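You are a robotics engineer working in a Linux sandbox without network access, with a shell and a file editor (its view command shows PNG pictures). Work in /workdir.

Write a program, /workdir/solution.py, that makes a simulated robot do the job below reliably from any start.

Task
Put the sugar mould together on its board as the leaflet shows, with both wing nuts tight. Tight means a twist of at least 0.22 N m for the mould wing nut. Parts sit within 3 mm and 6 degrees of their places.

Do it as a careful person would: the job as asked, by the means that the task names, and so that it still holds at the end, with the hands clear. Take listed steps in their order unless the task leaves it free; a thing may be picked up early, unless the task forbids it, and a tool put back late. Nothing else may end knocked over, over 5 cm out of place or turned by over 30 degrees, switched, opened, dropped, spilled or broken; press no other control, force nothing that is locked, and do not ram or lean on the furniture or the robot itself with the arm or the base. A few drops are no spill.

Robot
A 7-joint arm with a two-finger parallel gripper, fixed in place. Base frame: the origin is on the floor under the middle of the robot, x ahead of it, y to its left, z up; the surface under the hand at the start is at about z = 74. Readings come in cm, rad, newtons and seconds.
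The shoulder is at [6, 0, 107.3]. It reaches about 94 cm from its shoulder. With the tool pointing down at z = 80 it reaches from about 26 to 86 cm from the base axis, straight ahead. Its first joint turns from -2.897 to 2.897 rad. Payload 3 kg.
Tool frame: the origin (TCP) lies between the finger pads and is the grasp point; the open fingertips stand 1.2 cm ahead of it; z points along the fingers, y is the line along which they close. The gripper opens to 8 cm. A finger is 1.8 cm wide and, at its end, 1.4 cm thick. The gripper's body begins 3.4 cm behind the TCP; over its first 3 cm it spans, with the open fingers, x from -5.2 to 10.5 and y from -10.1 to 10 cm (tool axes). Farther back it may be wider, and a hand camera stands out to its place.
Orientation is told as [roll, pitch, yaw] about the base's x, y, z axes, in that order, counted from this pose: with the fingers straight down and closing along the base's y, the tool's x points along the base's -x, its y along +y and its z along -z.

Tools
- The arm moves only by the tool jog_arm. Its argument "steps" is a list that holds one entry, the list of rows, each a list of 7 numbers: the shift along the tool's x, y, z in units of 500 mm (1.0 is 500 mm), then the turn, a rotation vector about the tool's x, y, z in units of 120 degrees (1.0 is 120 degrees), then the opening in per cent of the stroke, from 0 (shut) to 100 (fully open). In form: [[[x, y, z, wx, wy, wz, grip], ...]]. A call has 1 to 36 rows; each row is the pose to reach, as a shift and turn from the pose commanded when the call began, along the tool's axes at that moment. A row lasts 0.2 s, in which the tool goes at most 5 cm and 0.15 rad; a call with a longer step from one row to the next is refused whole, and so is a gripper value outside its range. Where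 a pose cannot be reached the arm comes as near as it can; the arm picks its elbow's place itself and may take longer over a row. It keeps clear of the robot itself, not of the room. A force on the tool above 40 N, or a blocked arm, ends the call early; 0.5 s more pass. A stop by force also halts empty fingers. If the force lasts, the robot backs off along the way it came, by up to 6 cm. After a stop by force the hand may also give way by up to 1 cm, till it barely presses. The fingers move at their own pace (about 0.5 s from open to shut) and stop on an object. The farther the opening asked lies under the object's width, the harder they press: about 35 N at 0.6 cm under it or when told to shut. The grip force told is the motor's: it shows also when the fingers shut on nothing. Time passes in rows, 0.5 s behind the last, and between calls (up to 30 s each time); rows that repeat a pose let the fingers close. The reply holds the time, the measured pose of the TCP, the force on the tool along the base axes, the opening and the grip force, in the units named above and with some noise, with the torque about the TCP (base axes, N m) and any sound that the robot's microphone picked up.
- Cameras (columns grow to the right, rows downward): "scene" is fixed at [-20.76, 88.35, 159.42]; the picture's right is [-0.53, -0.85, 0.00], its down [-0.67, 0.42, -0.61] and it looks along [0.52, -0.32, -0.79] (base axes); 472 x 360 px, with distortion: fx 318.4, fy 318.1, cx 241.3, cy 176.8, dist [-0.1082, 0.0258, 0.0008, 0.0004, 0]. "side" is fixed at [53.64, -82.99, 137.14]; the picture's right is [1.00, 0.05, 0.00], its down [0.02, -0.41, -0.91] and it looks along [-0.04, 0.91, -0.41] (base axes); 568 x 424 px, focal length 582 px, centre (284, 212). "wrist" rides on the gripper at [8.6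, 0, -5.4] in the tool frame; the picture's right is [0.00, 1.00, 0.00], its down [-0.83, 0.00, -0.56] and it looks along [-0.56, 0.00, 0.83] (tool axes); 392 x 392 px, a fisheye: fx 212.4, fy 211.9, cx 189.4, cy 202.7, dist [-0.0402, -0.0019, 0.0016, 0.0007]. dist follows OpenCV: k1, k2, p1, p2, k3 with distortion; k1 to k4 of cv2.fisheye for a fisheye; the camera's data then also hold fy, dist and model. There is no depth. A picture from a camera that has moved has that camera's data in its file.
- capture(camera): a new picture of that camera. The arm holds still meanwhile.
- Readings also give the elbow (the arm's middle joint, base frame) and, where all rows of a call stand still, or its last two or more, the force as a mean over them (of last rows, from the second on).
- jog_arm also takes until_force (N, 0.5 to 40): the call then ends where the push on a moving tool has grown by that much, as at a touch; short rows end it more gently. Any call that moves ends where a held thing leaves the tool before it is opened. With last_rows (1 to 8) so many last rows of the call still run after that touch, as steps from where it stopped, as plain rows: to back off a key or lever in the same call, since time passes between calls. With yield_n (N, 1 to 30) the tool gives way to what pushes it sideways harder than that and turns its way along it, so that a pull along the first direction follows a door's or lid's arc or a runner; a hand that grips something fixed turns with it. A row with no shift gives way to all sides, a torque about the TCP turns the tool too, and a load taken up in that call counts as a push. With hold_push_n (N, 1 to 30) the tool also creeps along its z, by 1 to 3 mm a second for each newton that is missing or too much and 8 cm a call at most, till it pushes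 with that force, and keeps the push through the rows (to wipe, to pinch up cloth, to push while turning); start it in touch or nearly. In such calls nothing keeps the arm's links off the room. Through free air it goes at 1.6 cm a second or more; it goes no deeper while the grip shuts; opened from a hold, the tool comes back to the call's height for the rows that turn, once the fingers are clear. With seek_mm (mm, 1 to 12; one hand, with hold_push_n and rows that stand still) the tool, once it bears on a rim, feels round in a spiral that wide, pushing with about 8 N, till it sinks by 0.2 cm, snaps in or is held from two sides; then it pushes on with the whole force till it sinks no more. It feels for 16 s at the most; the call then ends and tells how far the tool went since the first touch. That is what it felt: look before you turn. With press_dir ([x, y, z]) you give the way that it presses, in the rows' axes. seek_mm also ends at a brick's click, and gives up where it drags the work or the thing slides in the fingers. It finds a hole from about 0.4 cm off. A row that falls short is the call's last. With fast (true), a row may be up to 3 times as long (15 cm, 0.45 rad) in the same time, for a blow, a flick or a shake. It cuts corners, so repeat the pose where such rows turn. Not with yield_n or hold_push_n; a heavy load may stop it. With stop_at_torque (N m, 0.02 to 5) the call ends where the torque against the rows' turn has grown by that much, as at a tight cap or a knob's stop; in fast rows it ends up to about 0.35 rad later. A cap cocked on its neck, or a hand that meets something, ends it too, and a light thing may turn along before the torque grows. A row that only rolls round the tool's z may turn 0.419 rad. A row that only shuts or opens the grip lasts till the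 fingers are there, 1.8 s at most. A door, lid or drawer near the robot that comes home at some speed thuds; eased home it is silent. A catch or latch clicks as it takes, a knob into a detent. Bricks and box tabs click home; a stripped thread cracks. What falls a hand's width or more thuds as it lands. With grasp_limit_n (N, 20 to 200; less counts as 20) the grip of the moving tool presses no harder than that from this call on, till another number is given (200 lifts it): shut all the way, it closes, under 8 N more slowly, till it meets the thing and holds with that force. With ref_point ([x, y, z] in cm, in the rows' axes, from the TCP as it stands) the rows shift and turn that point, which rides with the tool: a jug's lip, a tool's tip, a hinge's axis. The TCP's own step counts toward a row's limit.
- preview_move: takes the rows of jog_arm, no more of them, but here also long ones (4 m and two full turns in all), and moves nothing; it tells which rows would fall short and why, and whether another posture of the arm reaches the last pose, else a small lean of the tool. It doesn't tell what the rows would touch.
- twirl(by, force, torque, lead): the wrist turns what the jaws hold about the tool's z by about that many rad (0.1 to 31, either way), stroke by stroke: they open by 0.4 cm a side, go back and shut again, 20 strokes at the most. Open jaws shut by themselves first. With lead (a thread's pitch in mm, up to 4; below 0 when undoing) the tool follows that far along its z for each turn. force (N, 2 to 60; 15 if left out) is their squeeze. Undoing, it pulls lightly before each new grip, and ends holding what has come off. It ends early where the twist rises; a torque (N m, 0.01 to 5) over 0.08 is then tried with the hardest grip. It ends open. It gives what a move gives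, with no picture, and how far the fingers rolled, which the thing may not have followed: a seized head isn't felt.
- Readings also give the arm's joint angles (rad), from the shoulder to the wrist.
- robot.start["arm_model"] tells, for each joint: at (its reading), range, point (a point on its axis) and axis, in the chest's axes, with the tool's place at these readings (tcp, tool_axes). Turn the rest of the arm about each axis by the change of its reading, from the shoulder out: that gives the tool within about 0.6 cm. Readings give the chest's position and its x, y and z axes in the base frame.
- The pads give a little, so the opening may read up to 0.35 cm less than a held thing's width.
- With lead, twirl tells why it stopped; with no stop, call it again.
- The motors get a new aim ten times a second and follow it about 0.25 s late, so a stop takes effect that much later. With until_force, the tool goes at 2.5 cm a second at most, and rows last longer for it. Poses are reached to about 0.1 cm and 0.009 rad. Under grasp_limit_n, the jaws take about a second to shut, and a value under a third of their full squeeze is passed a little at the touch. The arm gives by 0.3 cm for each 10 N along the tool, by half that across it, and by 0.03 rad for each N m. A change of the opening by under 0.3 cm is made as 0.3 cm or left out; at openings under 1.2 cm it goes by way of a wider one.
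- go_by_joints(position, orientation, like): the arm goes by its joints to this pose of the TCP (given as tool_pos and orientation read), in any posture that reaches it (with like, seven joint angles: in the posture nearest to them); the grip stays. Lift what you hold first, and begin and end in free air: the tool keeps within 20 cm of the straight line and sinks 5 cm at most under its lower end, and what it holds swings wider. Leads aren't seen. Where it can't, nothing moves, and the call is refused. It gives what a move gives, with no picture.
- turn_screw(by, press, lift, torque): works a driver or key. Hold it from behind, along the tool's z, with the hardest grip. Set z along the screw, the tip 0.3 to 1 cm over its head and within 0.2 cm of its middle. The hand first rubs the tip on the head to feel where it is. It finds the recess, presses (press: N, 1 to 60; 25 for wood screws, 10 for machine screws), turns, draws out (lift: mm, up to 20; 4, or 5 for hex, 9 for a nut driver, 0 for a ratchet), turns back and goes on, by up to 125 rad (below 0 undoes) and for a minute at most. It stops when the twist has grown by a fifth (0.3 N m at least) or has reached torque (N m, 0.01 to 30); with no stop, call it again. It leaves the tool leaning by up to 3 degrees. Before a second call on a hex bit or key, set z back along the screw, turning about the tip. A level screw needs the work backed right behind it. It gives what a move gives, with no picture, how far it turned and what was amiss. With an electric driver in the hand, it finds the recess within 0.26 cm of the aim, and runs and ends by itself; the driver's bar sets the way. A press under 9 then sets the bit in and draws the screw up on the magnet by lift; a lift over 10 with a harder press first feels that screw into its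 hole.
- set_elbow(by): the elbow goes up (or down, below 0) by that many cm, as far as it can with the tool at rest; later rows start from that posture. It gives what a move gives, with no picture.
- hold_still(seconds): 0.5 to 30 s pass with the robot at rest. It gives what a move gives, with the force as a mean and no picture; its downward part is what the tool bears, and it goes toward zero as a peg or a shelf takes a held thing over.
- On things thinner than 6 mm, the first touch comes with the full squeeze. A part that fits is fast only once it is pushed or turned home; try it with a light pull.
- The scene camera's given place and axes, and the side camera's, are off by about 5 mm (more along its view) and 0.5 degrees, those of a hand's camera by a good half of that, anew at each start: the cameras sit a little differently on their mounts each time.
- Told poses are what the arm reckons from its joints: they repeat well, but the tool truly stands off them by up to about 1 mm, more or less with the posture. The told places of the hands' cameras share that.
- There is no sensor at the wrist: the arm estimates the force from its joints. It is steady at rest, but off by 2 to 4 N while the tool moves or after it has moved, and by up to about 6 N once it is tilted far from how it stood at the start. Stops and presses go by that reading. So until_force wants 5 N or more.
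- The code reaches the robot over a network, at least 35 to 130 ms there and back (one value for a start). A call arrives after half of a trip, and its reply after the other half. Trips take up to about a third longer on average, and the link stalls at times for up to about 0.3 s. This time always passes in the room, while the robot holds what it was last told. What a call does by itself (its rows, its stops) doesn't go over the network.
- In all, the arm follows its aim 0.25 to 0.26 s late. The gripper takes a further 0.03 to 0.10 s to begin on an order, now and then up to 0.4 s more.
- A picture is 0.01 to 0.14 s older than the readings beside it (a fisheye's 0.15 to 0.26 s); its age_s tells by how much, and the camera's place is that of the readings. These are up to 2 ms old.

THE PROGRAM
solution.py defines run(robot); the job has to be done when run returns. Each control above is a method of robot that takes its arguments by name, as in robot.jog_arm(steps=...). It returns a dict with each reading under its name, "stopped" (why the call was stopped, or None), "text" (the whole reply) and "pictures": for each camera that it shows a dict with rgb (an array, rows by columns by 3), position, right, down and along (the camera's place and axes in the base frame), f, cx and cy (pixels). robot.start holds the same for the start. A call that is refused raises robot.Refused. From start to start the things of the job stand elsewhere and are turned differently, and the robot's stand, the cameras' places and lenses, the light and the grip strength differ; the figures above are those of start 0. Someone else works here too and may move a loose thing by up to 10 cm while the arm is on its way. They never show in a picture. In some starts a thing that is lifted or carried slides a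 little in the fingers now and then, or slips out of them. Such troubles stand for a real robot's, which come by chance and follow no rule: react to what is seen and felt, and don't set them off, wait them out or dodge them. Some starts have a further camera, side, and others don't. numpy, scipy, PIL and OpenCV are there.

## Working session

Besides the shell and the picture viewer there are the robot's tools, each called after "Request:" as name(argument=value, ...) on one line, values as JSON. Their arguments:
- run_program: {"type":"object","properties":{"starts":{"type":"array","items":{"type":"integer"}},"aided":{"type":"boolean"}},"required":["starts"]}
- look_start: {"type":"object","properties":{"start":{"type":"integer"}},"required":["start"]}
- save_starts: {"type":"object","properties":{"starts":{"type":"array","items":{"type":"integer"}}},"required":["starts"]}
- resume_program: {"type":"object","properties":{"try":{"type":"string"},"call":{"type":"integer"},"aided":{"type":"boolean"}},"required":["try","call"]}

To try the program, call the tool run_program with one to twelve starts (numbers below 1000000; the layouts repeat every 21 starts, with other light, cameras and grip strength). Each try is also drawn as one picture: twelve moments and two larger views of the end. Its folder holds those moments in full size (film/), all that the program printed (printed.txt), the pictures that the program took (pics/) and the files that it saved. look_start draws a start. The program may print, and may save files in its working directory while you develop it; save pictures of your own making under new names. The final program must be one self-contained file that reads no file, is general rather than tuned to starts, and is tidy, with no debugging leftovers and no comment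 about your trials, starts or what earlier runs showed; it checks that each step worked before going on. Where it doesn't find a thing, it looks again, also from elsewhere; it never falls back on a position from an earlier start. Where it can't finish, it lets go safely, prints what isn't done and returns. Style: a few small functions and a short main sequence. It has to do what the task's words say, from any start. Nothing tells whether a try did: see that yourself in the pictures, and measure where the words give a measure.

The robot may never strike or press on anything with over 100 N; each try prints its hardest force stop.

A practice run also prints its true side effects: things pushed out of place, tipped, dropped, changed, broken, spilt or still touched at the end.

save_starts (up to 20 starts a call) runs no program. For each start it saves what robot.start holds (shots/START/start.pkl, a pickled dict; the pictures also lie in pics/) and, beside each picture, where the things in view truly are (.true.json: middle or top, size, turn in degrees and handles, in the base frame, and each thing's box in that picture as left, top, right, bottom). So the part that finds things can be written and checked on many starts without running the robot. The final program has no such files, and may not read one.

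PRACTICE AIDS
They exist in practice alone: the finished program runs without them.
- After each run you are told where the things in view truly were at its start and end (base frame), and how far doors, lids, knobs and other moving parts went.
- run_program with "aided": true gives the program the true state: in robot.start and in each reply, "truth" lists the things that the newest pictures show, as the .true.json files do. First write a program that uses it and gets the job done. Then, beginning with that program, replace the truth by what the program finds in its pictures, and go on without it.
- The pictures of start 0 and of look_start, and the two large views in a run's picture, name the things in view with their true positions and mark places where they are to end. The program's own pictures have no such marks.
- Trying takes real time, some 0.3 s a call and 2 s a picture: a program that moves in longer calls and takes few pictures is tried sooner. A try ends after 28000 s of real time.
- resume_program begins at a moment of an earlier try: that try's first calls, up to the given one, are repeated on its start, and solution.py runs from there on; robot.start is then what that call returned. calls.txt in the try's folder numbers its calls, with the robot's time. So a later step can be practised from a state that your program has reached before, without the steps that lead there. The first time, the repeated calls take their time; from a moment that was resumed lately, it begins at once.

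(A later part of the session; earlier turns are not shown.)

```bash
cd /workdir; cat src/p5_plan.py src/p6_bench.py
```

```text
# ---------------------------------------------------------------- planning

HOVER = 5.5


@dataclass(eq=False)
class Grip:
    """A way to take a part. The poses are the tool's, in the part's frame: as it waits, comes, and then holds."""
    cost: float
    width: float
    opening: float
    wait: np.ndarray
    come: np.ndarray
    hold: np.ndarray


def release(kind, width):
    """How far the fingers open to let go of a part in the mould."""
    return round(width + (1.8 if kind.round else 0.8), 1)


def stands(T):
    """Whether a wooden part at this pose stands on its end."""
    return abs(T[2, 0]) > 0.9


def grips_on_wood(part, quarters):
    """Across two faces, from the part's top or from a side so many quarter turns round from it.

    Pitch and lean are for parts that lie far out, close in or hemmed in.
    """
    kind, (length, half, top) = part.kind, part.kind.shape.high
    offsets = {RAILS: (0, 2.1, 4.2, 6.3, 8.4, 10.5), BLOCKS: (0, 3.9, 5.0), SLATS: (0, 1.0, 4.0, 4.9),
               COMBS: (2.1, 6.3, 10.3), BARS: (0, 2.5, 5.0)}[kind]
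    deep = 0.6 if kind is BARS else top / 2
    section = shift(z=top - deep) @ turn("x", quarters * PI / 2)
    half, deep = (deep, half) if quarters % 2 else (half, deep)
    for x, end, pitch, lean in itertools.product(sorted({s * x for x in offsets for s in (-1, 1)}), (0, PI),
                                                 np.arange(-2, 4) * 0.2, np.arange(-3, 4) * 0.16):
        height = max(deep - 0.3 + 0.5 * abs(pitch), 1.15 * np.cos(pitch) + abs(np.sin(pitch)) + 0.15 - deep)
        over = section @ turn("z", end) @ shift(x, 0, height)
        hold = over @ turn("y", -pitch) @ FINGERS_DOWN
        come, wait = (over @ shift(z=abs(lean) + up) @ turn("x", lean) @ turn("y", -pitch) @ FINGERS_DOWN for up in (0, HOVER))
        near_end = apply(inv(hold) @ over, (-length - x, 0, deep - height))
        unseen = kind is not RAILS and near_end[0] - 8.6 > 0.25 * (near_end[2] + 5.4)
        cost = (0.15 if kind is RAILS else 0.3) * abs(x) + 2 * abs(pitch) + 10 * abs(lean) + 3 * unseen
        for play in (1.5, 0.8):
            yield Grip(cost + 0.4 / play, 2 * half, round(2 * half + play + 2 * abs(lean), 1), wait, come, hold)


def round_grip(part, cost, middle, width, opening, heading, slant, lean=0.0):
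    """A grip at this point on a peg's or nut's axis, as deep as the table allows."""
    axis, opening, by_tips = part.pose[:3, 2], round(opening, 1), part.kind is NUTS and width > 4
    across = unit(np.cross(axis, (0, 0, 1)))
    if by_tips:
        across = part.pose[:3, 0] * (1 if part.pose[:3, 0] @ across > 0 else -1)
    frame = pose(apply(part.pose, (0, 0, middle)), np.c_[-axis, across, np.cross(across, axis)])
    tool = frame @ turn("z", heading) @ turn("x", lean) @ turn("y", -slant) @ FINGERS_DOWN
    tool, steep = tool @ shift(np.clip(tool[2, 0], -0.45, 0.45)), max(-tool[2, 2], 0.01)
    floor = part.pose[2, 3] - 0.9 if TABLE + 2 < part.pose[2, 3] < TABLE + 6.5 else TABLE
    back = max(0.2, (floor + 0.3 * steep - apply(tool, hand(opening)[0].corners)[:, 2].min()) / steep)
    tool, up = tool @ shift(z=-back), unit((0, 0, 1) - tool[2, 1] * tool[:3, 1])
    cost += 100 * (steep < 0.6 or back > (0.95 if by_tips else 1.05))
    return Grip(cost, width, opening, *inv(part.pose) @ [shift(*HOVER * up) @ tool, tool, tool])


def grips_to_upend(part):
    """A peg by its head, a nut by its wing tips; the fingers slant toward the end that has to go down."""
    middle, width, skews = (0.8, 1.8, [0]) if part.kind is PEGS else (1.65, 4.1, both(FACET))
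    for slant, end, skew, play in itertools.product((0, 0.15, 0.3, 0.45, 0.58, 0.7, 1.1, 1.5), (0, PI), skews, (1.5, 0.8)):
        cost = 2 * max(0, 0.7 - slant) + 0.4 / play
        yield round_grip(part, cost, middle, width, width + play, end + skew, slant * np.cos(end))


def grips_to_fetch(part):
    """Any grip that serves to carry a lying peg or nut: (cost, point on its axis, width, span to clear, heading)."""
    holds = ([(0, 0.8, 1.8, 1.8, 0), (0.7, -1.4, 0.9, 0.9, 0), (1.0, -2.9, 0.9, 0.9, 0)] if part.kind is PEGS else
             [(0, 1.65, 4.1, 4.1, skew) for skew in both(FACET)] + [(1.0, 0.7, 1.45, 2.8, PI / 2)])
    for (cost, middle, width, span, heading), end, slant, lean, play in itertools.product(
            holds, (0, PI), np.arange(-2, 5) * 0.18, (0, -0.15, 0.15), (1.4, 0.7)):
        if not lean or span < 3:
            extra = 2 * abs(slant) + 10 * abs(lean) + 0.4 / play
            yield round_grip(part, cost + extra, middle, width, span + play, heading + end, slant, lean)


def fingertips_at(place, heading, pitch):
    """The tool pose that brings the lower end of the fingers to this place."""
    return flat(*place[:2], heading, place[2]) @ turn("y", -pitch) @ FINGERS_DOWN @ shift(-0.85 * np.sign(pitch), 0, -1.15)


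def grips_to_scoop(part):
    """A lying peg by its ends, or a nut by its wing tips, with the fingertips on the table."""
    axis, middle, width, skews = (2, -1.4, 6.0, [0]) if part.kind is PEGS else (0, 1.65, 4.0, both(FACET))
    (x, y, z), heading = apply(part.pose, (0, 0, middle)), np.arctan2(*part.pose[1::-1, axis])
    for end, skew, pitch, play in itertools.product(both(PI / 2), skews, np.arange(-2, 5) * 0.18, (1.4, 0.7)):
        tool = raised(fingertips_at((x, y, TABLE), heading + end + skew, pitch), 0.1 + 0.15 * abs(pitch))
        cost = 0.5 + 2 * abs(pitch) + 0.4 / play + 100 * (z > TABLE + 1.2)
        yield Grip(cost, width, width + play, *inv(part.pose) @ [raised(tool, HOVER), tool, tool])


def touches(part):
    """Ways to put the shut fingers on the part's top."""
    cloud = part.cloud
    top = cloud[cloud[:, 2] > cloud[:, 2].max() - 0.2].mean(0)
    for n, pitch in itertools.product(range(12), (0, 0.3, 0.55)):
        tool = fingertips_at(top, heading_of(part.pose) + n * PI / 6, pitch)
        yield Grip(4 * pitch, 0, 0, *inv(part.pose) @ [raised(tool, HOVER), tool, tool])


def top_side(part):
    """How many quarter turns about its length a wooden part's uppermost side lies from its top."""
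    return 0 if stands(part.pose) else max(range(4), key=lambda n: (part.pose @ turn("x", n * PI / 2))[2, 2])


def grips_to_fit(part):
    """The grips with which the part can go straight into the mould."""
    if part.kind.round:
        return grips_to_upend(part)
    return [] if top_side(part) else grips_on_wood(part, 0)


def grips_to_move(part):
    return [*grips_to_fetch(part), *grips_to_scoop(part)] if part.kind.round else grips_on_wood(part, top_side(part))


def room(tool, opening, obstacles, wrist, floor=TABLE):
    """How far the fingers, and how far the hand and wrist, keep from things and from the floor."""
    obstacles = obstacles[norm(obstacles - tool[:3, 3], axis=1) < 40]
    close = apply(inv(tool), obstacles[norm(obstacles - tool[:3, 3], axis=1) < 32])
    fingers, body = (min(shape.distance(points).min(initial=9), apply(tool, shape.corners)[:, 2].min() - floor)
                     for shape, points in zip(hand(opening), (close[norm(close, axis=1) < 9], close)))
    return fingers, min(body, min(norm(obstacles - wrist, axis=1).min(initial=20), wrist[2] - TABLE) - 7)


def lifted(T, height):
    """The pose T, raised to this height and so far drawn into reach."""
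    out, rise = T[:2, 3] - SHOULDER[:2], max(0, height - T[2, 3])
    return shift(*unit(out) * np.clip(np.clip(norm(out), 36, 72) - norm(out), -rise / 2, rise / 2), rise) @ T


def effort(joints, tools, openings, obstacles):
    """The cost of working at each of these tool poses, and of rising from there; infinite where it can't be done."""
    q, margin = joints.inverse(tools)
    for higher in (raised(tools, 5), [lifted(T, T[2, 3] + 14) for T in tools]):
        margin = np.minimum(margin, joints.inverse(higher, q)[1])
    wrists, costs = joints.forward(q)[1][:, 5], np.full(len(q), np.inf)
    for i in np.flatnonzero(margin > 0.03):
        fingers, body = room(tools[i], openings[i], obstacles, wrists[i])
        space = min(5 * fingers, body)
        if space > 0.3:
            costs[i] = 0.15 / margin[i] + 0.7 / min(space, 2)
    return costs


def choose(joints, part, grips, goals, obstacles, limit, surcharges=itertools.repeat(0)):
    """The best way, at a cost under the limit, to take the part and bring it to one of the goals: (cost, grip, goal)."""
    grips, best = sorted(grips, key=lambda g: g.cost), (limit, None, None)
    while grips and grips[0].cost + 1 < best[0]:
        batch, grips = grips[:24], grips[24:]
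        taking = effort(joints, np.array([part.pose @ g.come for g in batch]), [g.opening for g in batch], obstacles)
        ways = [(g.cost + t + s, g, goal) for g, t in zip(batch, taking) for goal, s in zip(goals, surcharges)
                if g.cost + t + s + 0.5 < best[0]]
        if ways:
            setting = effort(joints, np.array([goal @ g.hold for _, g, goal in ways]),
                             [release(part.kind, g.width) for _, g, _ in ways], obstacles)
            best = min([best] + [(c + s, g, goal) for (c, g, goal), s in zip(ways, setting)], key=lambda w: w[0])
    return best


def choose_slide(joints, bench, part, obstacles):
    """The best way to slide a hemmed-in part under a fingertip to where it can be gripped: (cost, touch, goal)."""
    def space(T):
        return part.kind.shape.distance(apply(inv(T), obstacles)).min()

    _, touch, _ = choose(joints, part, touches(part), [part.pose], obstacles, 30)
    ways, least, table = [(np.inf, None, None)], min(space(part.pose) - 0.1, 0.5), cKDTree(bench.spots[:, :2])
    tippy = part.kind in (SLATS, COMBS) and not top_side(part)
    for angle in heading_of(part.pose) + np.arange(0, 12, 6 if tippy else 1) * PI / 6 if touch else []:
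        for distance in np.arange(1, 16):
            slid = Part(part.kind, shift(distance * np.cos(angle), distance * np.sin(angle)) @ part.pose)
            if space(slid.pose) < least or np.isinf(effort(joints, (slid.pose @ touch.hold)[None], [0], obstacles)[0]):
                break
            if distance % 3 == 0 and table.query(slid.pose[:2, 3])[0] < 8:
                cost = choose(joints, slid, grips_to_move(slid), [slid.pose], obstacles, 5)[0]
                ways.append((cost + 0.1 * distance - 0.3 * min(space(slid.pose), 4), touch, slid.pose))
    return min(ways, key=lambda w: w[0])


def plan(joints, bench, kind, seat):
    """The next move toward filling the seat: (part, grip, goal, whether the goal is the seat).

    A part that can't go straight there is first laid down anew, stood on its end if it has fallen over, or slid free.
    """
    goals = [bench.board @ raised(seat, kind.stops[-1]) @ turn("z", 2 * PI * i / kind.turns) for i in range(kind.turns)]
    parts = [(part, bench.obstacles(part)) for part in bench.loose if part.kind is kind]
    if not parts:
        raise Mishap("no %s was found" % kind.name)
    for limit in (6, 16):
        ways = [(*choose(joints, part, grips_to_fit(part), goals, obstacles, limit), part) for part, obstacles in parts]
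        _, grip, goal, part = min(ways, key=lambda w: w[0])
        if grip:
            return part, grip, goal, True
        for part, obstacles in parts:
            for places in bench.places(part):
                onward = [choose(joints, Part(kind, T), grips_to_fit(Part(kind, T)), goals, obstacles, 5) for T in places]
                surcharges = [cost - 1.5 if grip else np.inf for cost, grip, _ in onward]
                _, grip, goal = choose(joints, part, grips_to_move(part), places, obstacles, limit, surcharges)
                if grip:
                    return part, grip, goal, False
    for part, obstacles in parts:
        _, touch, goal = choose_slide(joints, bench, part, obstacles)
        if touch:
            return part, touch, goal, False
    raise Mishap("no way was found to take the %s" % kind.name)


# ---------------------------------------------------------------- what is known of the table

def off_board(chart):
    return (abs(chart.x) > 17.5) | (abs(chart.y) > 11)


class Bench:
    def __init__(self, board):
        self.board = board
        self.seated = []                    # parts in the mould, in the board's frame
        self.loose = []                     # parts on the table
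        self.others = np.empty((0, 3))      # points on the leaflet, the racks and the peg stand
        self.spots = np.empty((0, 3))       # points on the bare table, away from its edges
        self.surveys = 0

    def mould(self):
        return functools.reduce(lambda shape, p: shape.joined(p.kind.shape, p.pose), self.seated, BOARD)

    def obstacles(self, but=None):
        mould = np.vstack([BOARD.cloud, STUDS.cloud] + [p.cloud for p in self.seated])
        return np.vstack([apply(self.board, mould), self.others, ROBOT_FOOT] + [p.cloud for p in self.loose if p is not but])

    def free_spots(self, count):
        """Some spots, apart from each other, with room around them and in easy reach."""
        gaps = cKDTree(self.obstacles()[:, :2]).query(self.spots[:, :2])[0]
        merit, spots = gaps.clip(0, 11) - 0.2 * abs(norm(self.spots[:, :2] - SHOULDER[:2], axis=1) - 55), []
        for _ in range(count):
            spots.append(self.spots[merit.argmax()])
            merit[norm(self.spots - spots[-1], axis=1) < 12] -= 100
        return spots

    def places_at(self, spot, part, rests):
        """The poses in which the part has room to rest at this spot."""
        shape, obstacles, table = part.kind.shape, self.obstacles(part), cKDTree(self.spots[:, :2])
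        poses = [flat(*spot[:2], bearing(spot) + n * PI / 4, self.board[2, 3]) @ shape.resting(rest)
                 for rest in rests for n in range(8)]
        return [T for T in poses if table.query(apply(T, shape.corners)[:, :2])[0].max() < 2.5
                and shape.distance(apply(inv(T), obstacles)).min() > 2]

    def places(self, part):
        """Sets of poses in which the part can be laid down anew.

        A nut goes on a clamp bar: on the table it would roll till one wing tip is out of reach. A wooden part that has
        fallen over is stood on its end.
        """
        kind, bars = part.kind, [self.board @ p.pose for p in self.seated if p.kind is BARS]
        if kind is NUTS and bars:
            rests = [NUT.resting(roll @ turn("z", PI * (part.pose[2, 1] < 0))) for roll in ROLLS[1:]]
            yield [bar @ flat(x, 0, yaw, BAR.high[2]) @ rest
                   for bar, x, yaw, rest in itertools.product(bars, both(4.9), both(PI / 2), rests)]
            return
        level = turn("z", -np.arctan2(part.pose[1, 2], part.pose[0, 2])) @ part.pose
        rests = [level] if kind.round else [turn("y", a) for a in both(PI / 2)] if top_side(part) else [shift()]
        for spot in self.free_spots(4):
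            yield self.places_at(spot, part, rests)

    def claim(self, kind, seat):
        """Takes a loose part that lies in this seat already off the list. Gives it, in the board's frame, or None."""
        for part in self.loose:
            off = inv(self.board @ seat) @ part.pose
            along = 1 if kind.round else abs(off[0, 0]) if kind.turns == 2 else off[0, 0]
            if part.kind is kind and norm(off[:2, 3]) < 0.3 and off[2, 3] < kind.stops[-1] + 0.3 and min(along, off[2, 2]) > 0.99:
                self.loose.remove(part)
                return Part(kind, seat @ flat(0, 0, heading_of(off), off[2, 3]) if kind is NUTS else seat)

    def missing(self, kind):
        return len(kind.seats) - sum(p.kind is kind for p in self.seated)

    def sightings(self, chart, kind, fallen):
        """Where loose parts of this kind may be: (credit, pose, askew). Fallen ones may lie any way up, and on things."""
        count, in_rack, table = self.missing(kind), 0.2 * (kind in (SLATS, COMBS)), chart.free & off_board(chart)
        for score, T in sight_parts(chart, table, kind, kind.rests[0], in_rack, count + 2):
            yield 0.25 + score / 2, T, False
        yield from [(0.5, p.pose, False) for p in self.loose if p.kind is kind and p.pose[2, 3] > TABLE + 5]
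        if fallen:
            alike = np.vstack([p.cloud for p in self.seated if p.kind.colour == kind.colour] + [np.full(3, 999)])
            free = chart.free & (cKDTree(alike[:, :2]).query(np.dstack([chart.x, chart.y]), distance_upper_bound=1)[0] > 0.7)
            for rest, level in itertools.product(kind.rests, (0, 1.2, DECK, 5.2, 6.6)[:3 + 2 * bool(self.seated)]):
                for score, T in sight_parts(chart, free if level >= DECK else table, kind, rest, level, count + 1):
                    yield 0.15 * (level == 0) + score / 2, T, level > 0
            yield from [(0.2, self.board @ raised(kind.seats[-count], h), False) for h in {0, kind.stops[-1]}]

    def candidates(self, chart, kind, lost):
        """The sightings that a fit bears out, as (merit, part). A lost part has likely not turned much."""
        fallen = bool(lost) and lost.kind is kind
        for credit, T, askew in self.sightings(chart, kind, fallen):
            T, share = pin_down(kind, T, chart.views, [(self.mould(), self.board)] * fallen, askew)
            if share > 0.3 and hue(Part(kind, T), near(chart.views, T)) > 0.3:
                yield share + credit - (0.01 * norm(gap(lost.pose, T)[3:]) if fallen else 0), Part(kind, T)

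    def take_stock(self, views, lost=None):
        """Finds the loose parts and whatever else stands on the table. lost is a part, as last seen, that may have fallen."""
        chart = Chart(views, self.board, (-66, 66), (-23, 40))
        leaflet = find_leaflet(chart)
        on_leaflet = apply(inv(leaflet), chart.cells(0))
        chart.free = (abs(on_leaflet[..., 0]) > 22) | (on_leaflet[..., 1] < -1)
        found = [c for kind in KINDS if self.missing(kind) for c in self.candidates(chart, kind, lost)]
        fixed, self.loose = [Part(p.kind, self.board @ p.pose) for p in self.seated], []
        for _, part in sorted(found, key=lambda c: -c[0]):
            if sum(p.kind is part.kind for p in self.loose) < self.missing(part.kind):
                self.loose += [part] * (not any(part.overlaps(p) for p in fixed + self.loose))
        pale = chart.paint(["pale", "deck"], 1.4) * chart.free * off_board(chart) * (chart.y > -20)
        racks = chart.cells(1.4)[::3, ::3][ndimage.binary_opening(pale > 0.5, iterations=2)[::3, ::3]]
        stand = chart.match(pale, PEG_STAND, shift(), 1)[0][1]
        bare = ndimage.binary_closing(chart.paint(["table"], 0)[::5, ::5] > 0.5, iterations=3)
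        self.spots = chart.cells(0)[::5, ::5][ndimage.binary_erosion(bare, iterations=4)]
        self.others = np.vstack([apply(leaflet, LEAFLET.cloud), racks, apply(stand, PEG_STAND.cloud)])
```

```bash
cd /workdir; cat src/p7_job.py src/p8_act.py
```

```text
# ---------------------------------------------------------------- getting about

class Mishap(Exception):
    """A step did not work out."""


def clearance(arm, postures, obstacles):
    """How far the hand and its load keep from things in these postures."""
    tools, points, _ = arm.joints.forward(postures)
    opening, load = round(max(arm.opening, arm.grip), 1), arm.held
    space = min(min(room(T, opening, obstacles, wrist, TABLE + 3)) for T, wrist in zip(tools, points[:, 5]))
    for T in tools @ load.pose if load else []:
        close = obstacles[norm(obstacles - T[:3, 3], axis=1) < 20]
        space = min(space, load.kind.shape.distance(apply(inv(T), close)).min(initial=9),
                    apply(T, load.kind.shape.corners)[:, 2].min() - TABLE - 3)
    return space


def travel(arm, goal, obstacles=np.empty((0, 3))):
    """Brings the tool to the goal: up, across by the joints, and down, by the lowest way that is clear."""
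    ways = []
    for height in TABLE + np.array([12, 16, 21, 27, 34, 42, 50]):
        start, end = lifted(arm.tool, height), lifted(goal, height)
        (first,), margin_first = arm.joints.inverse([start], [arm.q])
        (last,), margin_last = arm.joints.inverse([end])
        postures = np.linspace(first, last, int((abs(last - first) * (3, 3, 3, 2, 1, 1, 1)).max() / 0.12) + 2)
        space = min(clearance(arm, postures, obstacles), 2.5) - 10 * (min(margin_first, margin_last) < 0.05)
        ways.append((space, start, postures, end))
        if space == 2.5:
            break
    _, start, postures, end = max(ways, key=lambda w: w[0])
    arm.move(start)
    if arm.reply["stopped"] or not (arm.swing(postures, end) and arm.move(goal, goal)):
        raise Mishap("the arm was stopped on its way")


def camera_at(place, heading, pitch):
    """The tool pose that puts the wrist camera at this place, drawn into easy reach."""
    out = place[:2] - SHOULDER[:2]
    spot = SHOULDER[:2] + unit(out) * np.clip(norm(out), 30, 68)
    return flat(*spot, heading, place[2]) @ turn("y", -pitch) @ FINGERS_DOWN @ shift(-8.6, 0, 5.4)


# ---------------------------------------------------------------- looking round

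def sight_board(views, rejected):
    """The likeliest place of the board in the views, with its y axis pointing away from the robot."""
    chart = Chart(views, flat(*SHOULDER[:2]), (-81, 81), (-81, 81), 0.6)
    wood = chart.paint(["deck", "pale", "brown"], DECK) - chart.paint(["table"], DECK)
    for _, T in chart.match(wood, BOARD, shift(), 8, rim=3):
        if 30 < norm(T[:2, 3] - SHOULDER[:2]) < 75 and all(norm(T[:3, 3] - U[:3, 3]) > 8 for U in rejected):
            return T if T[:2, 1] @ (T[:2, 3] - SHOULDER[:2]) > 0 else T @ turn("z", PI)
    raise Mishap("the board was not found")


def find_board(arm):
    """Finds the board and, from pictures taken all round it, how the wrist camera truly sits on the hand."""
    pictures, rejected = arm.robot.start["pictures"], []
    overviews = [View(pictures["scene"]), View(pictures["wrist"], arm.opening)]
    for _ in range(5):
        board = sight_board(overviews, rejected)
        travel(arm, camera_at(board[:3, 3] + (0, 0, 40), bearing(board[:3, 3]), -0.35))
        overviews.append(arm.look())
        board = sight_board(overviews, rejected)
        board, share = fit(BOARD, board, overviews[-1:], (1, 1, 0.5, 0.01, 0.01, 0.05), (2, 1, 0.5, 0.2), ground=["table"])
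        if share < 0.45:
            rejected.append(board)
            continue
        views = []
        for x, heading, pitch in ((0, -1.57, 0), (9, 0, 0), (0, 0, 0.55), (-9, 0, 0), (0, 1.57, 0), (0, 3, 0), (0, 3, 0.45)):
            spot = apply(board, (x, 0, 18))
            travel(arm, flat(*spot[:2], bearing(spot) + heading, spot[2]) @ turn("y", pitch) @ FINGERS_DOWN)
            views.append(arm.look())
        board = flat(*board[:2, 3], heading_of(board))
        board, share = fit(BOARD, board, views, (1, 1, 0.1, 0.002, 0.002, 0.05), (2, 1, 0.5, 0.3, 0.15, 0.06, 0.06),
                           ground=["table"], mount_spread=(0.3, 0.3, 0.3, 0.01, 0.01, 0.01))
        if share > 0.8:
            arm.mount = views[0].mount
            return board
    raise Mishap("the board was not found")


def follow_board(bench, views):
    """Finds the board again if it has been shifted."""
    for guess in (lambda: bench.board, lambda: sight_board(views, [])):
        T = flat(*guess()[:2, 3], heading_of(guess()), bench.board[2, 3])
        T, share = fit(bench.mould(), T, near(views, T), (1, 1, 0, 0, 0, 0.05), (1.0, 0.5, 0.2, 0.08), ground=["table"])
        if share > 0.45:
            bench.board = T if norm(gap(bench.board, T) * (1, 1, 1, 0, 0, 15)) > 0.2 else bench.board
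            return


def survey(arm, bench, lost=None):
    """Looks the whole table over from above, each time from other places, and from close by where a part was lost."""
    aside, views = (0, 7, -7)[bench.surveys % 3], []
    stations = [(x + aside, 18, 34, 0) for x in range(-46, 47, 23)] + [(x + aside, -10, 31, -0.26) for x in range(46, -47, -23)]
    if lost:
        x, y, _ = apply(inv(bench.board), lost.pose[:3, 3])
        stations = [(x + dx, min(y + dy, 12), 24, -0.15) for dx, dy in ((-8, -5), (0, 3), (8, -5))] + stations
    lowest = max([p.cloud[:, 2].max() for p in bench.loose], default=TABLE) - TABLE + 14
    arm.grip, bench.surveys = 8.0, bench.surveys + 1
    for x, y, z, pitch in stations:
        place = apply(bench.board, (x, y, max(z, lowest)))
        with contextlib.suppress(Mishap):
            travel(arm, camera_at(place, heading_of(bench.board) + PI / 2, pitch), bench.obstacles())
        views.append(arm.look())
    follow_board(bench, views)
    bench.take_stock(views, lost)
    trace("stock", bench, lost)


# ---------------------------------------------------------------- handling parts

GRIPPED = (0.06, 0.04, 0.02, 0.006, 0.002, 0.006)       # how far a part may lie off the pose that the grip gave it
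POSTURE = (0.15, 0.15, 0.06, 0.002, 0.002, 0.005)       # how far the mould may seem to shift with the arm's posture


def lower(arm, *poses, force=9):
    """Comes down through the poses, the last bit very gently. False if something was in the way."""
    *_, before, end = arm.tool, *poses
    way = gap(end, before)
    nearly = end @ nudge(way * min(1, 0.9 / (norm(way[:3]) + 1e-6)))
    return arm.follow(line([arm.tool, *poses[:-1], nearly], 0.4) + line([nearly, end], 0.13) + [end], until_force=force)


def rolled(T, angle):
    """The pose of a lying nut after it has rolled on by this angle."""
    foot = T[:3, 3] - (0, 0, 0.8)
    return nudge(np.r_[foot, angle * T[:3, 2]]) @ shift(*-foot) @ T


def approach(arm, bench, part, grip):
    """Waits over the part and looks at it from close by. False if it lies so differently that the grip won't do."""
    kind, arm.grip = part.kind, grip.opening
    travel(arm, part.pose @ grip.wait, bench.obstacles())
    view, others = arm.look(), [(p.kind.shape, p.pose) for p in bench.loose if p is not part]
    guesses = [rolled(part.pose, n * PI / 10) for n in (0, -1, 1)] if kind is NUTS else [part.pose]
    reaches = (0.8, 0.4, 0.15, 0.06) if part.pose[2, 3] < TABLE + 5 else (0.3, 0.15, 0.06)
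    fits = [fit(kind.shape, T, [view], kind.slack, reaches, others, GROUND, True) for T in guesses]
    T, share = max(fits, key=lambda f: f[1] + 0.08 * (f is fits[0]))
    moved, part.pose = gap(part.pose, T), T
    if share < 0.45 or norm(moved[:3]) > 1.2:
        raise Mishap("the %s is no longer where it was" % kind.name)
    return norm(moved[:3]) < 0.6 and norm(moved[3:]) < 0.15


def take(arm, bench, part, grip):
    """Comes down on the part, grips and lifts it."""
    kind, tool = part.kind, part.pose @ grip.come
    scoops = apply(tool, hand(grip.opening)[0].corners)[:, 2].min() < TABLE + 0.15
    lower(arm, part.pose @ grip.wait @ nudge(0.2 * gap(grip.wait, grip.come)), raised(tool, -0.45 * scoops))
    trace("reached", (arm.tool - tool)[:3, 3], arm.reply["contact_force"])
    if norm((arm.tool - tool)[:3, 3]) > 0.4:
        raise Mishap("the fingers met something beside the %s" % kind.name)
    arm.set_grip(0)
    if abs(arm.opening + 0.1 - grip.width) > 0.45:
        raise Mishap("the fingers missed the %s" % kind.name)
    view = arm.look()
    hold = grip.hold @ nudge(gap(tool, arm.tool) * (1, 0, 1, 0, 1, 0))
    T, _ = fit(kind.shape, arm.tool @ inv(hold), [view], kind.slide if kind.round else GRIPPED, (0.2, 0.1, 0.05))
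    bench.loose.remove(part)
    arm.held, arm.origin = Part(kind, inv(arm.tool) @ T), T
    if not arm.move(raised(arm.tool, HOVER), step=1.0):
        raise Mishap("the %s did not come up" % kind.name)


def check_hold(arm):
    """Looks how the part lies in the fingers, for it may have slid. Gives the view."""
    view, held = arm.look(), arm.held
    kind, T = held.kind, view.tool @ held.pose
    if arm.opening < 0.3:
        raise Mishap("the %s slipped out of the fingers" % kind.name)
    slid, slid_share = T, 0.0
    for scatter in np.r_[np.zeros((1, 6)), np.random.default_rng(0).normal(0, 1.5, (10 * kind.round, 6))]:
        if slid_share < 0.55:
            tried = fit(kind.shape, T @ nudge(scatter * kind.slide), [view], kind.slide, (0.5, 0.3, 0.3, 0.15, 0.06, 0.04))
            slid, slid_share = max((slid, slid_share), tried, key=lambda f: f[1])
    firm, share = fit(kind.shape, T, [view], GRIPPED, (0.2, 0.1, 0.05))
    held.pose = inv(view.tool) @ (slid if kind.round or slid_share > share + 0.12 else firm)
    return view


def locate_mould(view, bench, part):
    """Where this view has the board; the part (base frame) may hide some of it."""
    board, share = fit(bench.mould(), bench.board, [view], POSTURE, (0.3, 0.15, 0.06, 0.04), [(part.kind.shape, part.pose)])
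    if share < 0.35:
        raise Mishap("the board is no longer where it was")
    return board


def feel_in(arm, width=3):
    """Presses lightly and feels round till the held part sinks."""
    down = arm.tool[:3, :3].T @ (0, 0, -1)
    arm.follow([arm.tool] * 2, hold_push_n=8, seek_mm=width, press_dir=down.tolist())


def line_up(arm, bench, seat, height):
    """Brings the held part to this height over its seat (board's frame). Gives the seat as seen from there."""
    held = arm.held
    for _ in range(3):
        view = check_hold(arm)
        seen = locate_mould(view, bench, Part(held.kind, arm.tool @ held.pose)) @ seat
        goal, foot = raised(seen, height) @ inv(held.pose), apply(held.pose, (0, 0, held.kind.shape.low[2]))
        if norm((apply(goal, foot) - apply(arm.tool, foot))[:2]) < 0.05 and norm(gap(goal, arm.tool)[3:]) < 0.012:
            break
        arm.settle(goal, foot)
    return seen


def set_in(arm, bench, seat):
    """Lowers the held part into its seat (board's frame), lining it up at each stop."""
    held, stops = arm.held, arm.held.kind.stops

    def above(stop):
        return (arm.tool @ held.pose - seen)[2, 3] - stop

    travel(arm, bench.board @ raised(seat, stops[0]) @ inv(held.pose), bench.obstacles())
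    for stop, next_stop in zip(stops, stops[1:]):
        seen = line_up(arm, bench, seat, stop)
        lower(arm, raised(arm.tool, -above(next_stop) - 0.15 * (next_stop == stops[-1])))
        trace("down", above(next_stop), gap(raised(seen, next_stop), arm.tool @ held.pose))
        for felt in range(3):
            if above(next_stop) > (0.06 if held.kind is NUTS and not felt else 0.25):
                feel_in(arm)
                check_hold(arm)
                trace("felt", above(next_stop), gap(raised(seen, next_stop), arm.tool @ held.pose))
        if above(next_stop) > 0.3:
            arm.move(raised(arm.tool, stops[0] - above(0)), step=0.5)
            raise Mishap("the %s would not go in" % held.kind.name)


def let_go(arm, opening):
    """Opens the fingers and draws them off, first the way they point."""
    arm.set_grip(opening)
    arm.held, off = None, arm.tool @ shift(z=-2.5)
    arm.move(off, raised(off, HOVER - 2.5), step=0.8)


def set_down(arm, bench, place, opening):
    """Lays the held part down at this pose."""
    held = arm.held
    travel(arm, raised(place, 2) @ inv(held.pose), bench.obstacles())
    check_hold(arm)
    arm.settle(raised(place, 1) @ inv(held.pose), held.pose[:3, 3])
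    lower(arm, raised(arm.tool, -1.1), force=7)
    bench.loose.append(Part(held.kind, shift(*(arm.tool @ held.pose - place)[:2, 3]) @ place))
    let_go(arm, opening)


def slide(arm, part, touch, goal):
    """Presses the shut fingers on the part and slides it to the goal."""
    tool = part.pose @ touch.come
    lower(arm, raised(tool, 0.6), force=7) and arm.move(raised(tool, -1.0), step=0.13, until_force=7)
    pressing = raised(arm.tool, -0.25)
    arm.move(pressing, shift(*(goal - part.pose)[:3, 3]) @ pressing, step=0.4, until_force=22)
    trace("slid", arm.reply["contact_force"], (arm.tool - tool)[:3, 3], (goal - part.pose)[:3, 3])
    arm.move(raised(arm.tool, HOVER), step=1.0)
    part.pose = goal


def press_home(arm, bench, top):
    """Pushes down on this point (board's frame) with the shut fingers."""
    top, arm.grip = apply(bench.board, top), 0.0
    tool = flat(*top[:2], bearing(top), top[2] + 1.2) @ FINGERS_DOWN
    travel(arm, raised(tool, 4.5), bench.obstacles())
    lower(arm, raised(tool, -0.25), force=25)
    arm.move(raised(tool, 4))


def inspect(view, bench, part, spread):
    """Finds a part in the mould. Gives the board's pose, the part's in the board's frame, and the share of edges seen."""
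    board = locate_mould(view, bench, Part(part.kind, bench.board @ part.pose))
    T, share = fit(part.kind.shape, board @ part.pose, [view], spread, (0.3, 0.15, 0.06, 0.04), [(bench.mould(), board)])
    return board, inv(board) @ T, share
```

```bash
cd /workdir; cat src/p9_main.py src/dev.py src/xr.py src/xs.py; cat sm.py
```

```text
# ---------------------------------------------------------------- the wing nuts

FORK, FORK_OPEN = 2.2, 5.4      # openings that take the hub between the fingers, and that clear the wings
TAKE_UP = 0.73                  # how far the fork turns before it meets the wings
TWIST = 0.45                    # N m, twice what counts as tight


def fork_at(board, nut):
    """The tool's pose with a finger on either side of the hub of a nut (board's frame)."""
    return board @ flat(*nut[:2, 3], heading_of(nut), nut[2, 3] + 1.65) @ FINGERS_DOWN


def stroke(arm):
    """Turns the nut on by its wings, as far as the wrist goes. True if it came tight on the way."""
    arm.set_grip(FORK)
    if arm.roll(arm.joints.high[6] - 0.5 - arm.q[6], 0.14, stop_at_torque=TWIST):
        return False
    for _ in range(3):
        arm.follow([arm.tool @ turn("z", 0.07)] * 5)
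        trace("tight", arm.reply["finger_force"], arm.reply["moment"], arm.opening, arm.q[6])
        if arm.reply["finger_force"] > 8 and arm.reply["moment"][2] > TWIST:
            return True
    return False


def screw_down(arm, bench, nut):
    """Runs a nut down its stud and tightens it. The fingers push on its wings like a fork."""
    seat, arm.grip, tight = NUTS.seats[0][2, 3], FORK_OPEN, False
    forks = [fork_at(bench.board, nut.pose @ turn("z", a)) for a in (0, PI)]
    travel(arm, raised(forks[arm.joints.inverse(forks)[1].argmax()], 3), bench.obstacles())
    for _ in range(24):
        view = arm.look()
        board, nut.pose, share = inspect(view, bench, nut, (0, 0, 0.2, 0, 0, 0.2))
        there = hue(Part(NUTS, board @ nut.pose), [view]) > 0.25
        trace("nut", nut.pose[2, 3] - seat, share)
        if tight or not there:
            break
        tool = fork_at(board, nut.pose)
        back = -(gap(tool, arm.tool)[5] % PI)
        arm.roll(back + PI * np.ceil((arm.joints.low[6] + 0.3 - arm.q[6] - back) / PI))
        arm.move(min(tool, tool @ turn("z", PI), key=lambda T: abs(gap(arm.tool, T)[5])), step=0.5)
        tight = stroke(arm)
        yaw = heading_of(inv(board) @ arm.tool) + TAKE_UP
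        nut.pose = flat(*nut.pose[:2, 3], yaw, max(seat, nut.pose[2, 3] - 0.06))
        arm.set_grip(FORK_OPEN)
    let_go(arm, FORK_OPEN)
    if not (there and tight and nut.pose[2, 3] < seat + 0.2):
        raise Mishap("the wing nut does not come down tight")


# ---------------------------------------------------------------- the job

def fetch(arm, bench, kind, seat):
    """Gets a part into the fingers such that it can go to the seat. Gives the seat, turned to suit, and the grip."""
    for _ in range(10):
        part, grip, goal, direct = plan(arm.joints, bench, kind, seat)
        trace("plan", arm, bench, kind, grip, direct)
        if not approach(arm, bench, part, grip):
            continue
        if not grip.width:
            slide(arm, part, grip, goal)
            survey(arm, bench, part)
            continue
        take(arm, bench, part, grip)
        if direct:
            return raised(inv(bench.board) @ goal, -kind.stops[-1]), grip
        set_down(arm, bench, goal, grip.opening)
    raise Mishap("the %s could not be taken the right way" % kind.name)


def install(arm, bench, kind, seat):
    """Puts one part in its seat and checks that it sits there."""
    part = fell_in = bench.claim(kind, seat)
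    if not part:
        seat, grip = fetch(arm, bench, kind, seat)
        set_in(arm, bench, seat)
        let_go(arm, release(kind, grip.width))
        part = Part(kind, raised(seat, kind.stops[-1] * (kind is NUTS)))
    if kind is NUTS:
        screw_down(arm, bench, part)
    else:
        if kind is PEGS or fell_in:
            press_home(arm, bench, apply(seat, (4 * (kind is not PEGS), 0, kind.shape.high[2])))
        _, T, share = inspect(arm.look(), bench, part, (0.1, 0.1, 0.05, 0.01, 0.005, 0.01 * (kind is not PEGS)))
        trace("seat", gap(seat, T), share)
        if share < 0.45 or norm(gap(seat, T)[:3]) > 0.3:
            raise Mishap("the %s does not sit in its place" % kind.name)
    bench.seated.append(part)


def free_hand(arm, bench):
    """Puts back what the fingers still hold, and draws them off."""
    opening = min(8.0, round(arm.opening + 1.0, 1))
    try:
        if arm.held and arm.opening > 0.3:
            return set_down(arm, bench, arm.origin, opening)
    except Mishap:
        lower(arm, raised(arm.tool, TABLE + 1.5 - arm.tool[2, 3]), force=7)
    let_go(arm, opening)


def assemble(arm, bench):
    """Fills the seats in the leaflet's order. After a mishap it looks the table over and tries again."""
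    for kind in KINDS:
        for seat in kind.seats[-bench.missing(kind):] if bench.missing(kind) else []:
            for tries_left in range(7, -1, -1):
                try:
                    install(arm, bench, kind, seat)
                    break
                except Mishap as mishap:
                    trace("mishap", arm, mishap)
                    if not tries_left:
                        raise
                    lost = Part(kind, arm.tool @ arm.held.pose if arm.held else shift(*arm.tool[:3, 3]))
                    free_hand(arm, bench)
                    survey(arm, bench, lost)


# ======== development hooks (not part of the final program)
import pickle, time, builtins
_out = open("log.txt", "w") if __name__ != "solution" else None
def print(*a): builtins.print(*a, file=_out, flush=True)
np.set_printoptions(precision=2, suppress=True, linewidth=200)
LOG = dict(pics=[], fits=[], calls=-1)
_look = Arm.look
def _dev_look(self):
    robot = self.robot
    class R:
        def capture(s, **k): s.r = robot.capture(**k); return s.r
    self.robot = r = R()
    try: v = _look(self)
    finally: self.robot = robot
    LOG['calls'] = LOG.get('calls', 0) + 1
    v.index = len(LOG["pics"]); truth = r.r.get("truth"); pic = r.r["pictures"]["wrist"]
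    pic.update(tool=self.tool, width=self.opening, name="", mount=self.mount, truth=truth, t=self.reply["time_s"], q=self.q)
    LOG["pics"].append({k: x for k, x in pic.items() if k != "rgb"}); return v
Arm.look = _dev_look
import warnings; warnings.simplefilter("ignore")
def six(T): return np.r_[T[:3, 3], Rotation.from_matrix(T[:3, :3]).as_euler("xyz")]
def dump():
    pickle.dump(LOG["pics"], open("pics.pkl", "wb")); pickle.dump({k: v for k, v in LOG.items() if k != "pics"}, open("log.pkl", "wb"))
_fit = fit
SHAPES = dict(BOARD=BOARD, RAIL=RAIL, BLOCK=BLOCK, SLAT=SLAT, COMB=COMB, BAR=BAR, PEG=PEG, NUT=NUT, LEAFLET=LEAFLET)
def fit(shape, T, views, *a, **k):
    U, share = _fit(shape, T, views, *a, **k)
    if len(views) == 1 and hasattr(views[0], "index"):
        name = ([n for n, s in SHAPES.items() if s is shape] + ["MOULD"])[0]
        LOG["fits"].append(dict(name=name, pic=views[0].index, T0=T, T=U, share=share, by=sys._getframe(1).f_code.co_name))
        g = gap(T, U); print("    #%d %s %s %.2f" % (views[0].index, sys._getframe(1).f_code.co_name, name, share), g[:3], np.round(g[3:] * 1000).astype(int))
    return U, share
import sys
_note = Arm.note
def _dev_note(self, reply):
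    ok = _note(self, reply); LOG["calls"] = LOG.get("calls", 0) + 1
    extra = [l for l in reply["text"].split("\n") if ":" not in l or l.split(":")[0] not in ("time_s", "tool_pos", "orientation", "contact_force", "moment", "gripper_width", "finger_force", "joint angles", "elbow", "chest position", "chest axes", "joints allow a turn about the tool's z of")]
    extra = [l[:200] for l in extra if l.strip() and not l.startswith(('mean force', 'stopped in', 'stops so far', 'taken'))]
    if not ok or extra: print("    !! t=%.1f" % reply["time_s"], str(reply['stopped'])[:70], extra, reply["contact_force"], reply["gripper_width"])
    return ok
Arm.note = _dev_note
_init = Arm.__init__
def _dev_init(self, robot):
    class R:
        def __getattr__(s, k): return getattr(robot, k)
        def go_by_joints(s, **k):
            try: return robot.go_by_joints(**k)
            except robot.Refused as e: print("    NOTE refused", str(e)[:150], np.array(k["position"]), np.array(k["like"])); raise
    _init(self, R())
Arm.__init__ = _dev_init
def keep(arm, bench):
    ix = lambda L: [(KINDS.index(p.kind), p.pose) for p in L]
    LOG.setdefault("states", []).append(dict(t=arm.reply["time_s"], mount=arm.mount, bias=arm.bias, grip=arm.grip, board=bench.board, others=bench.others, spots=bench.spots, loose=ix(bench.loose), seated=ix(bench.seated))); dump()
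def restore(robot, run):
    import glob
    states = [S for f in glob.glob("/workdir/runs/%s*/log.pkl" % run) for S in pickle.load(open(f, "rb")).get("states", [])]
    S = min(states, key=lambda S: abs(S["t"] - robot.start["time_s"])); assert abs(S["t"] - robot.start["time_s"]) < .5
    arm = Arm(robot)
    arm.mount, arm.bias, arm.grip = S["mount"], S["bias"], S["grip"]; arm.note(robot.start); LOG['calls'] = 0
    bench = Bench(S["board"]); bench.others, bench.spots = S["others"], S["spots"]
    bench.loose, bench.seated = ([Part(KINDS[k], T) for k, T in S[n]] for n in ("loose", "seated"))
    return arm, bench
def trace(what, *a):
    if what == "plan":
        arm, bench, kind, grip, direct = a; keep(arm, bench)
        print(kind.name, "cost %.1f" % grip.cost, "t", arm.reply["time_s"], "direct" if direct else "RELAY" if grip.width else "SLIDE", "w", grip.width, grip.opening, grip.hold[:3, 3], grip.hold[:3, 2], "call", LOG["calls"])
    elif what == "mishap":
        arm, e = a; print("MISHAP", e, arm.reply["time_s"], arm.tool[:3, 3], arm.opening, "call", LOG["calls"]); arm.look()
    elif what == "stock":
        bench, lost = a
        for p in bench.loose:
            if lost and p.kind is lost.kind: print("    stock", p.kind.name, apply(inv(bench.board) @ p.pose, p.kind.shape.middle), "up", p.pose[2, :3])
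    else: print("   ", what, *[x * (1, 1, 1, 1e3, 1e3, 1e3) if np.shape(x) == (6,) else "%.2f" % x if np.ndim(x) == 0 else x for x in a])


def run(robot):
    try:
        if robot.start["time_s"] > 1: arm, bench = restore(robot, RESUME)
        else: arm = Arm(robot); bench = Bench(find_board(arm)); survey(arm, bench)
        try: assemble(arm, bench)
        except Mishap as e: builtins.print("NOT DONE", e)
        keep(arm, bench)
    finally: dump()
RESUME = "017"
def run(robot):
    arm, bench = restore(robot, "034")
    _install = install
    def once(*a):
        _install(*a); raise StopIteration
    def short(arm, bench, nut): print("would screw"); arm.look()
    globals().update(install=once, screw_down=short)
    try: assemble(arm, bench)
    except StopIteration: builtins.print("done")
    except Mishap as e: builtins.print("NOT DONE", e)
    finally: dump()
"sm.py RUN: trouble summary of the tries"
import sys,glob,re
for d in sorted(glob.glob('/workdir/runs/%s*'%sys.argv[1])):
    try: L=open(d+'/log.txt').read().split('\n')
    except: continue
    out=[]; cur=''; felt={}; slid=0
    for i,l in enumerate(L):
        l=re.sub(r'\s+',' ',l).replace('[ ','[').replace(' ]',']')
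        if "None ['stops so far" in l: continue
        l=re.sub(r"\['stops so far[^']*'\]",'',l)
        if ' cost ' in l:
            cur=l.split(' cost')[0].split()[-1]
            if 'RELAY' in l: felt['relay-'+cur]=felt.get('relay-'+cur,0)+1
        if l.startswith(' felt'): felt[cur]=felt.get(cur,0)+1
        m=re.match(r' seat .* ([\d.]+)$',l)
        if 'MISHAP' in l or 'SLIDE' in l or (' stock' in l and not re.search(r'up \[-?0\. -?0\. 1\. ?\]|0.99 0.1|0.99 -0.1',l)) or 'set False' in l or 'NOTE' in l or (m and float(m[1])<.55) or ('!!' in l and not re.search('changed by as much|it sank and|twist|torque grew|left the tool|None',l)): out.append('   %d %s: %s'%(i+1,cur,l[:170]))
    print(d.split('/')[-1],felt); print(*out[:14],sep='\n') if out else 0
    p=open(d+'/printed.txt').read().strip()
    if p: print('   PRINTED',p[-300:])
```

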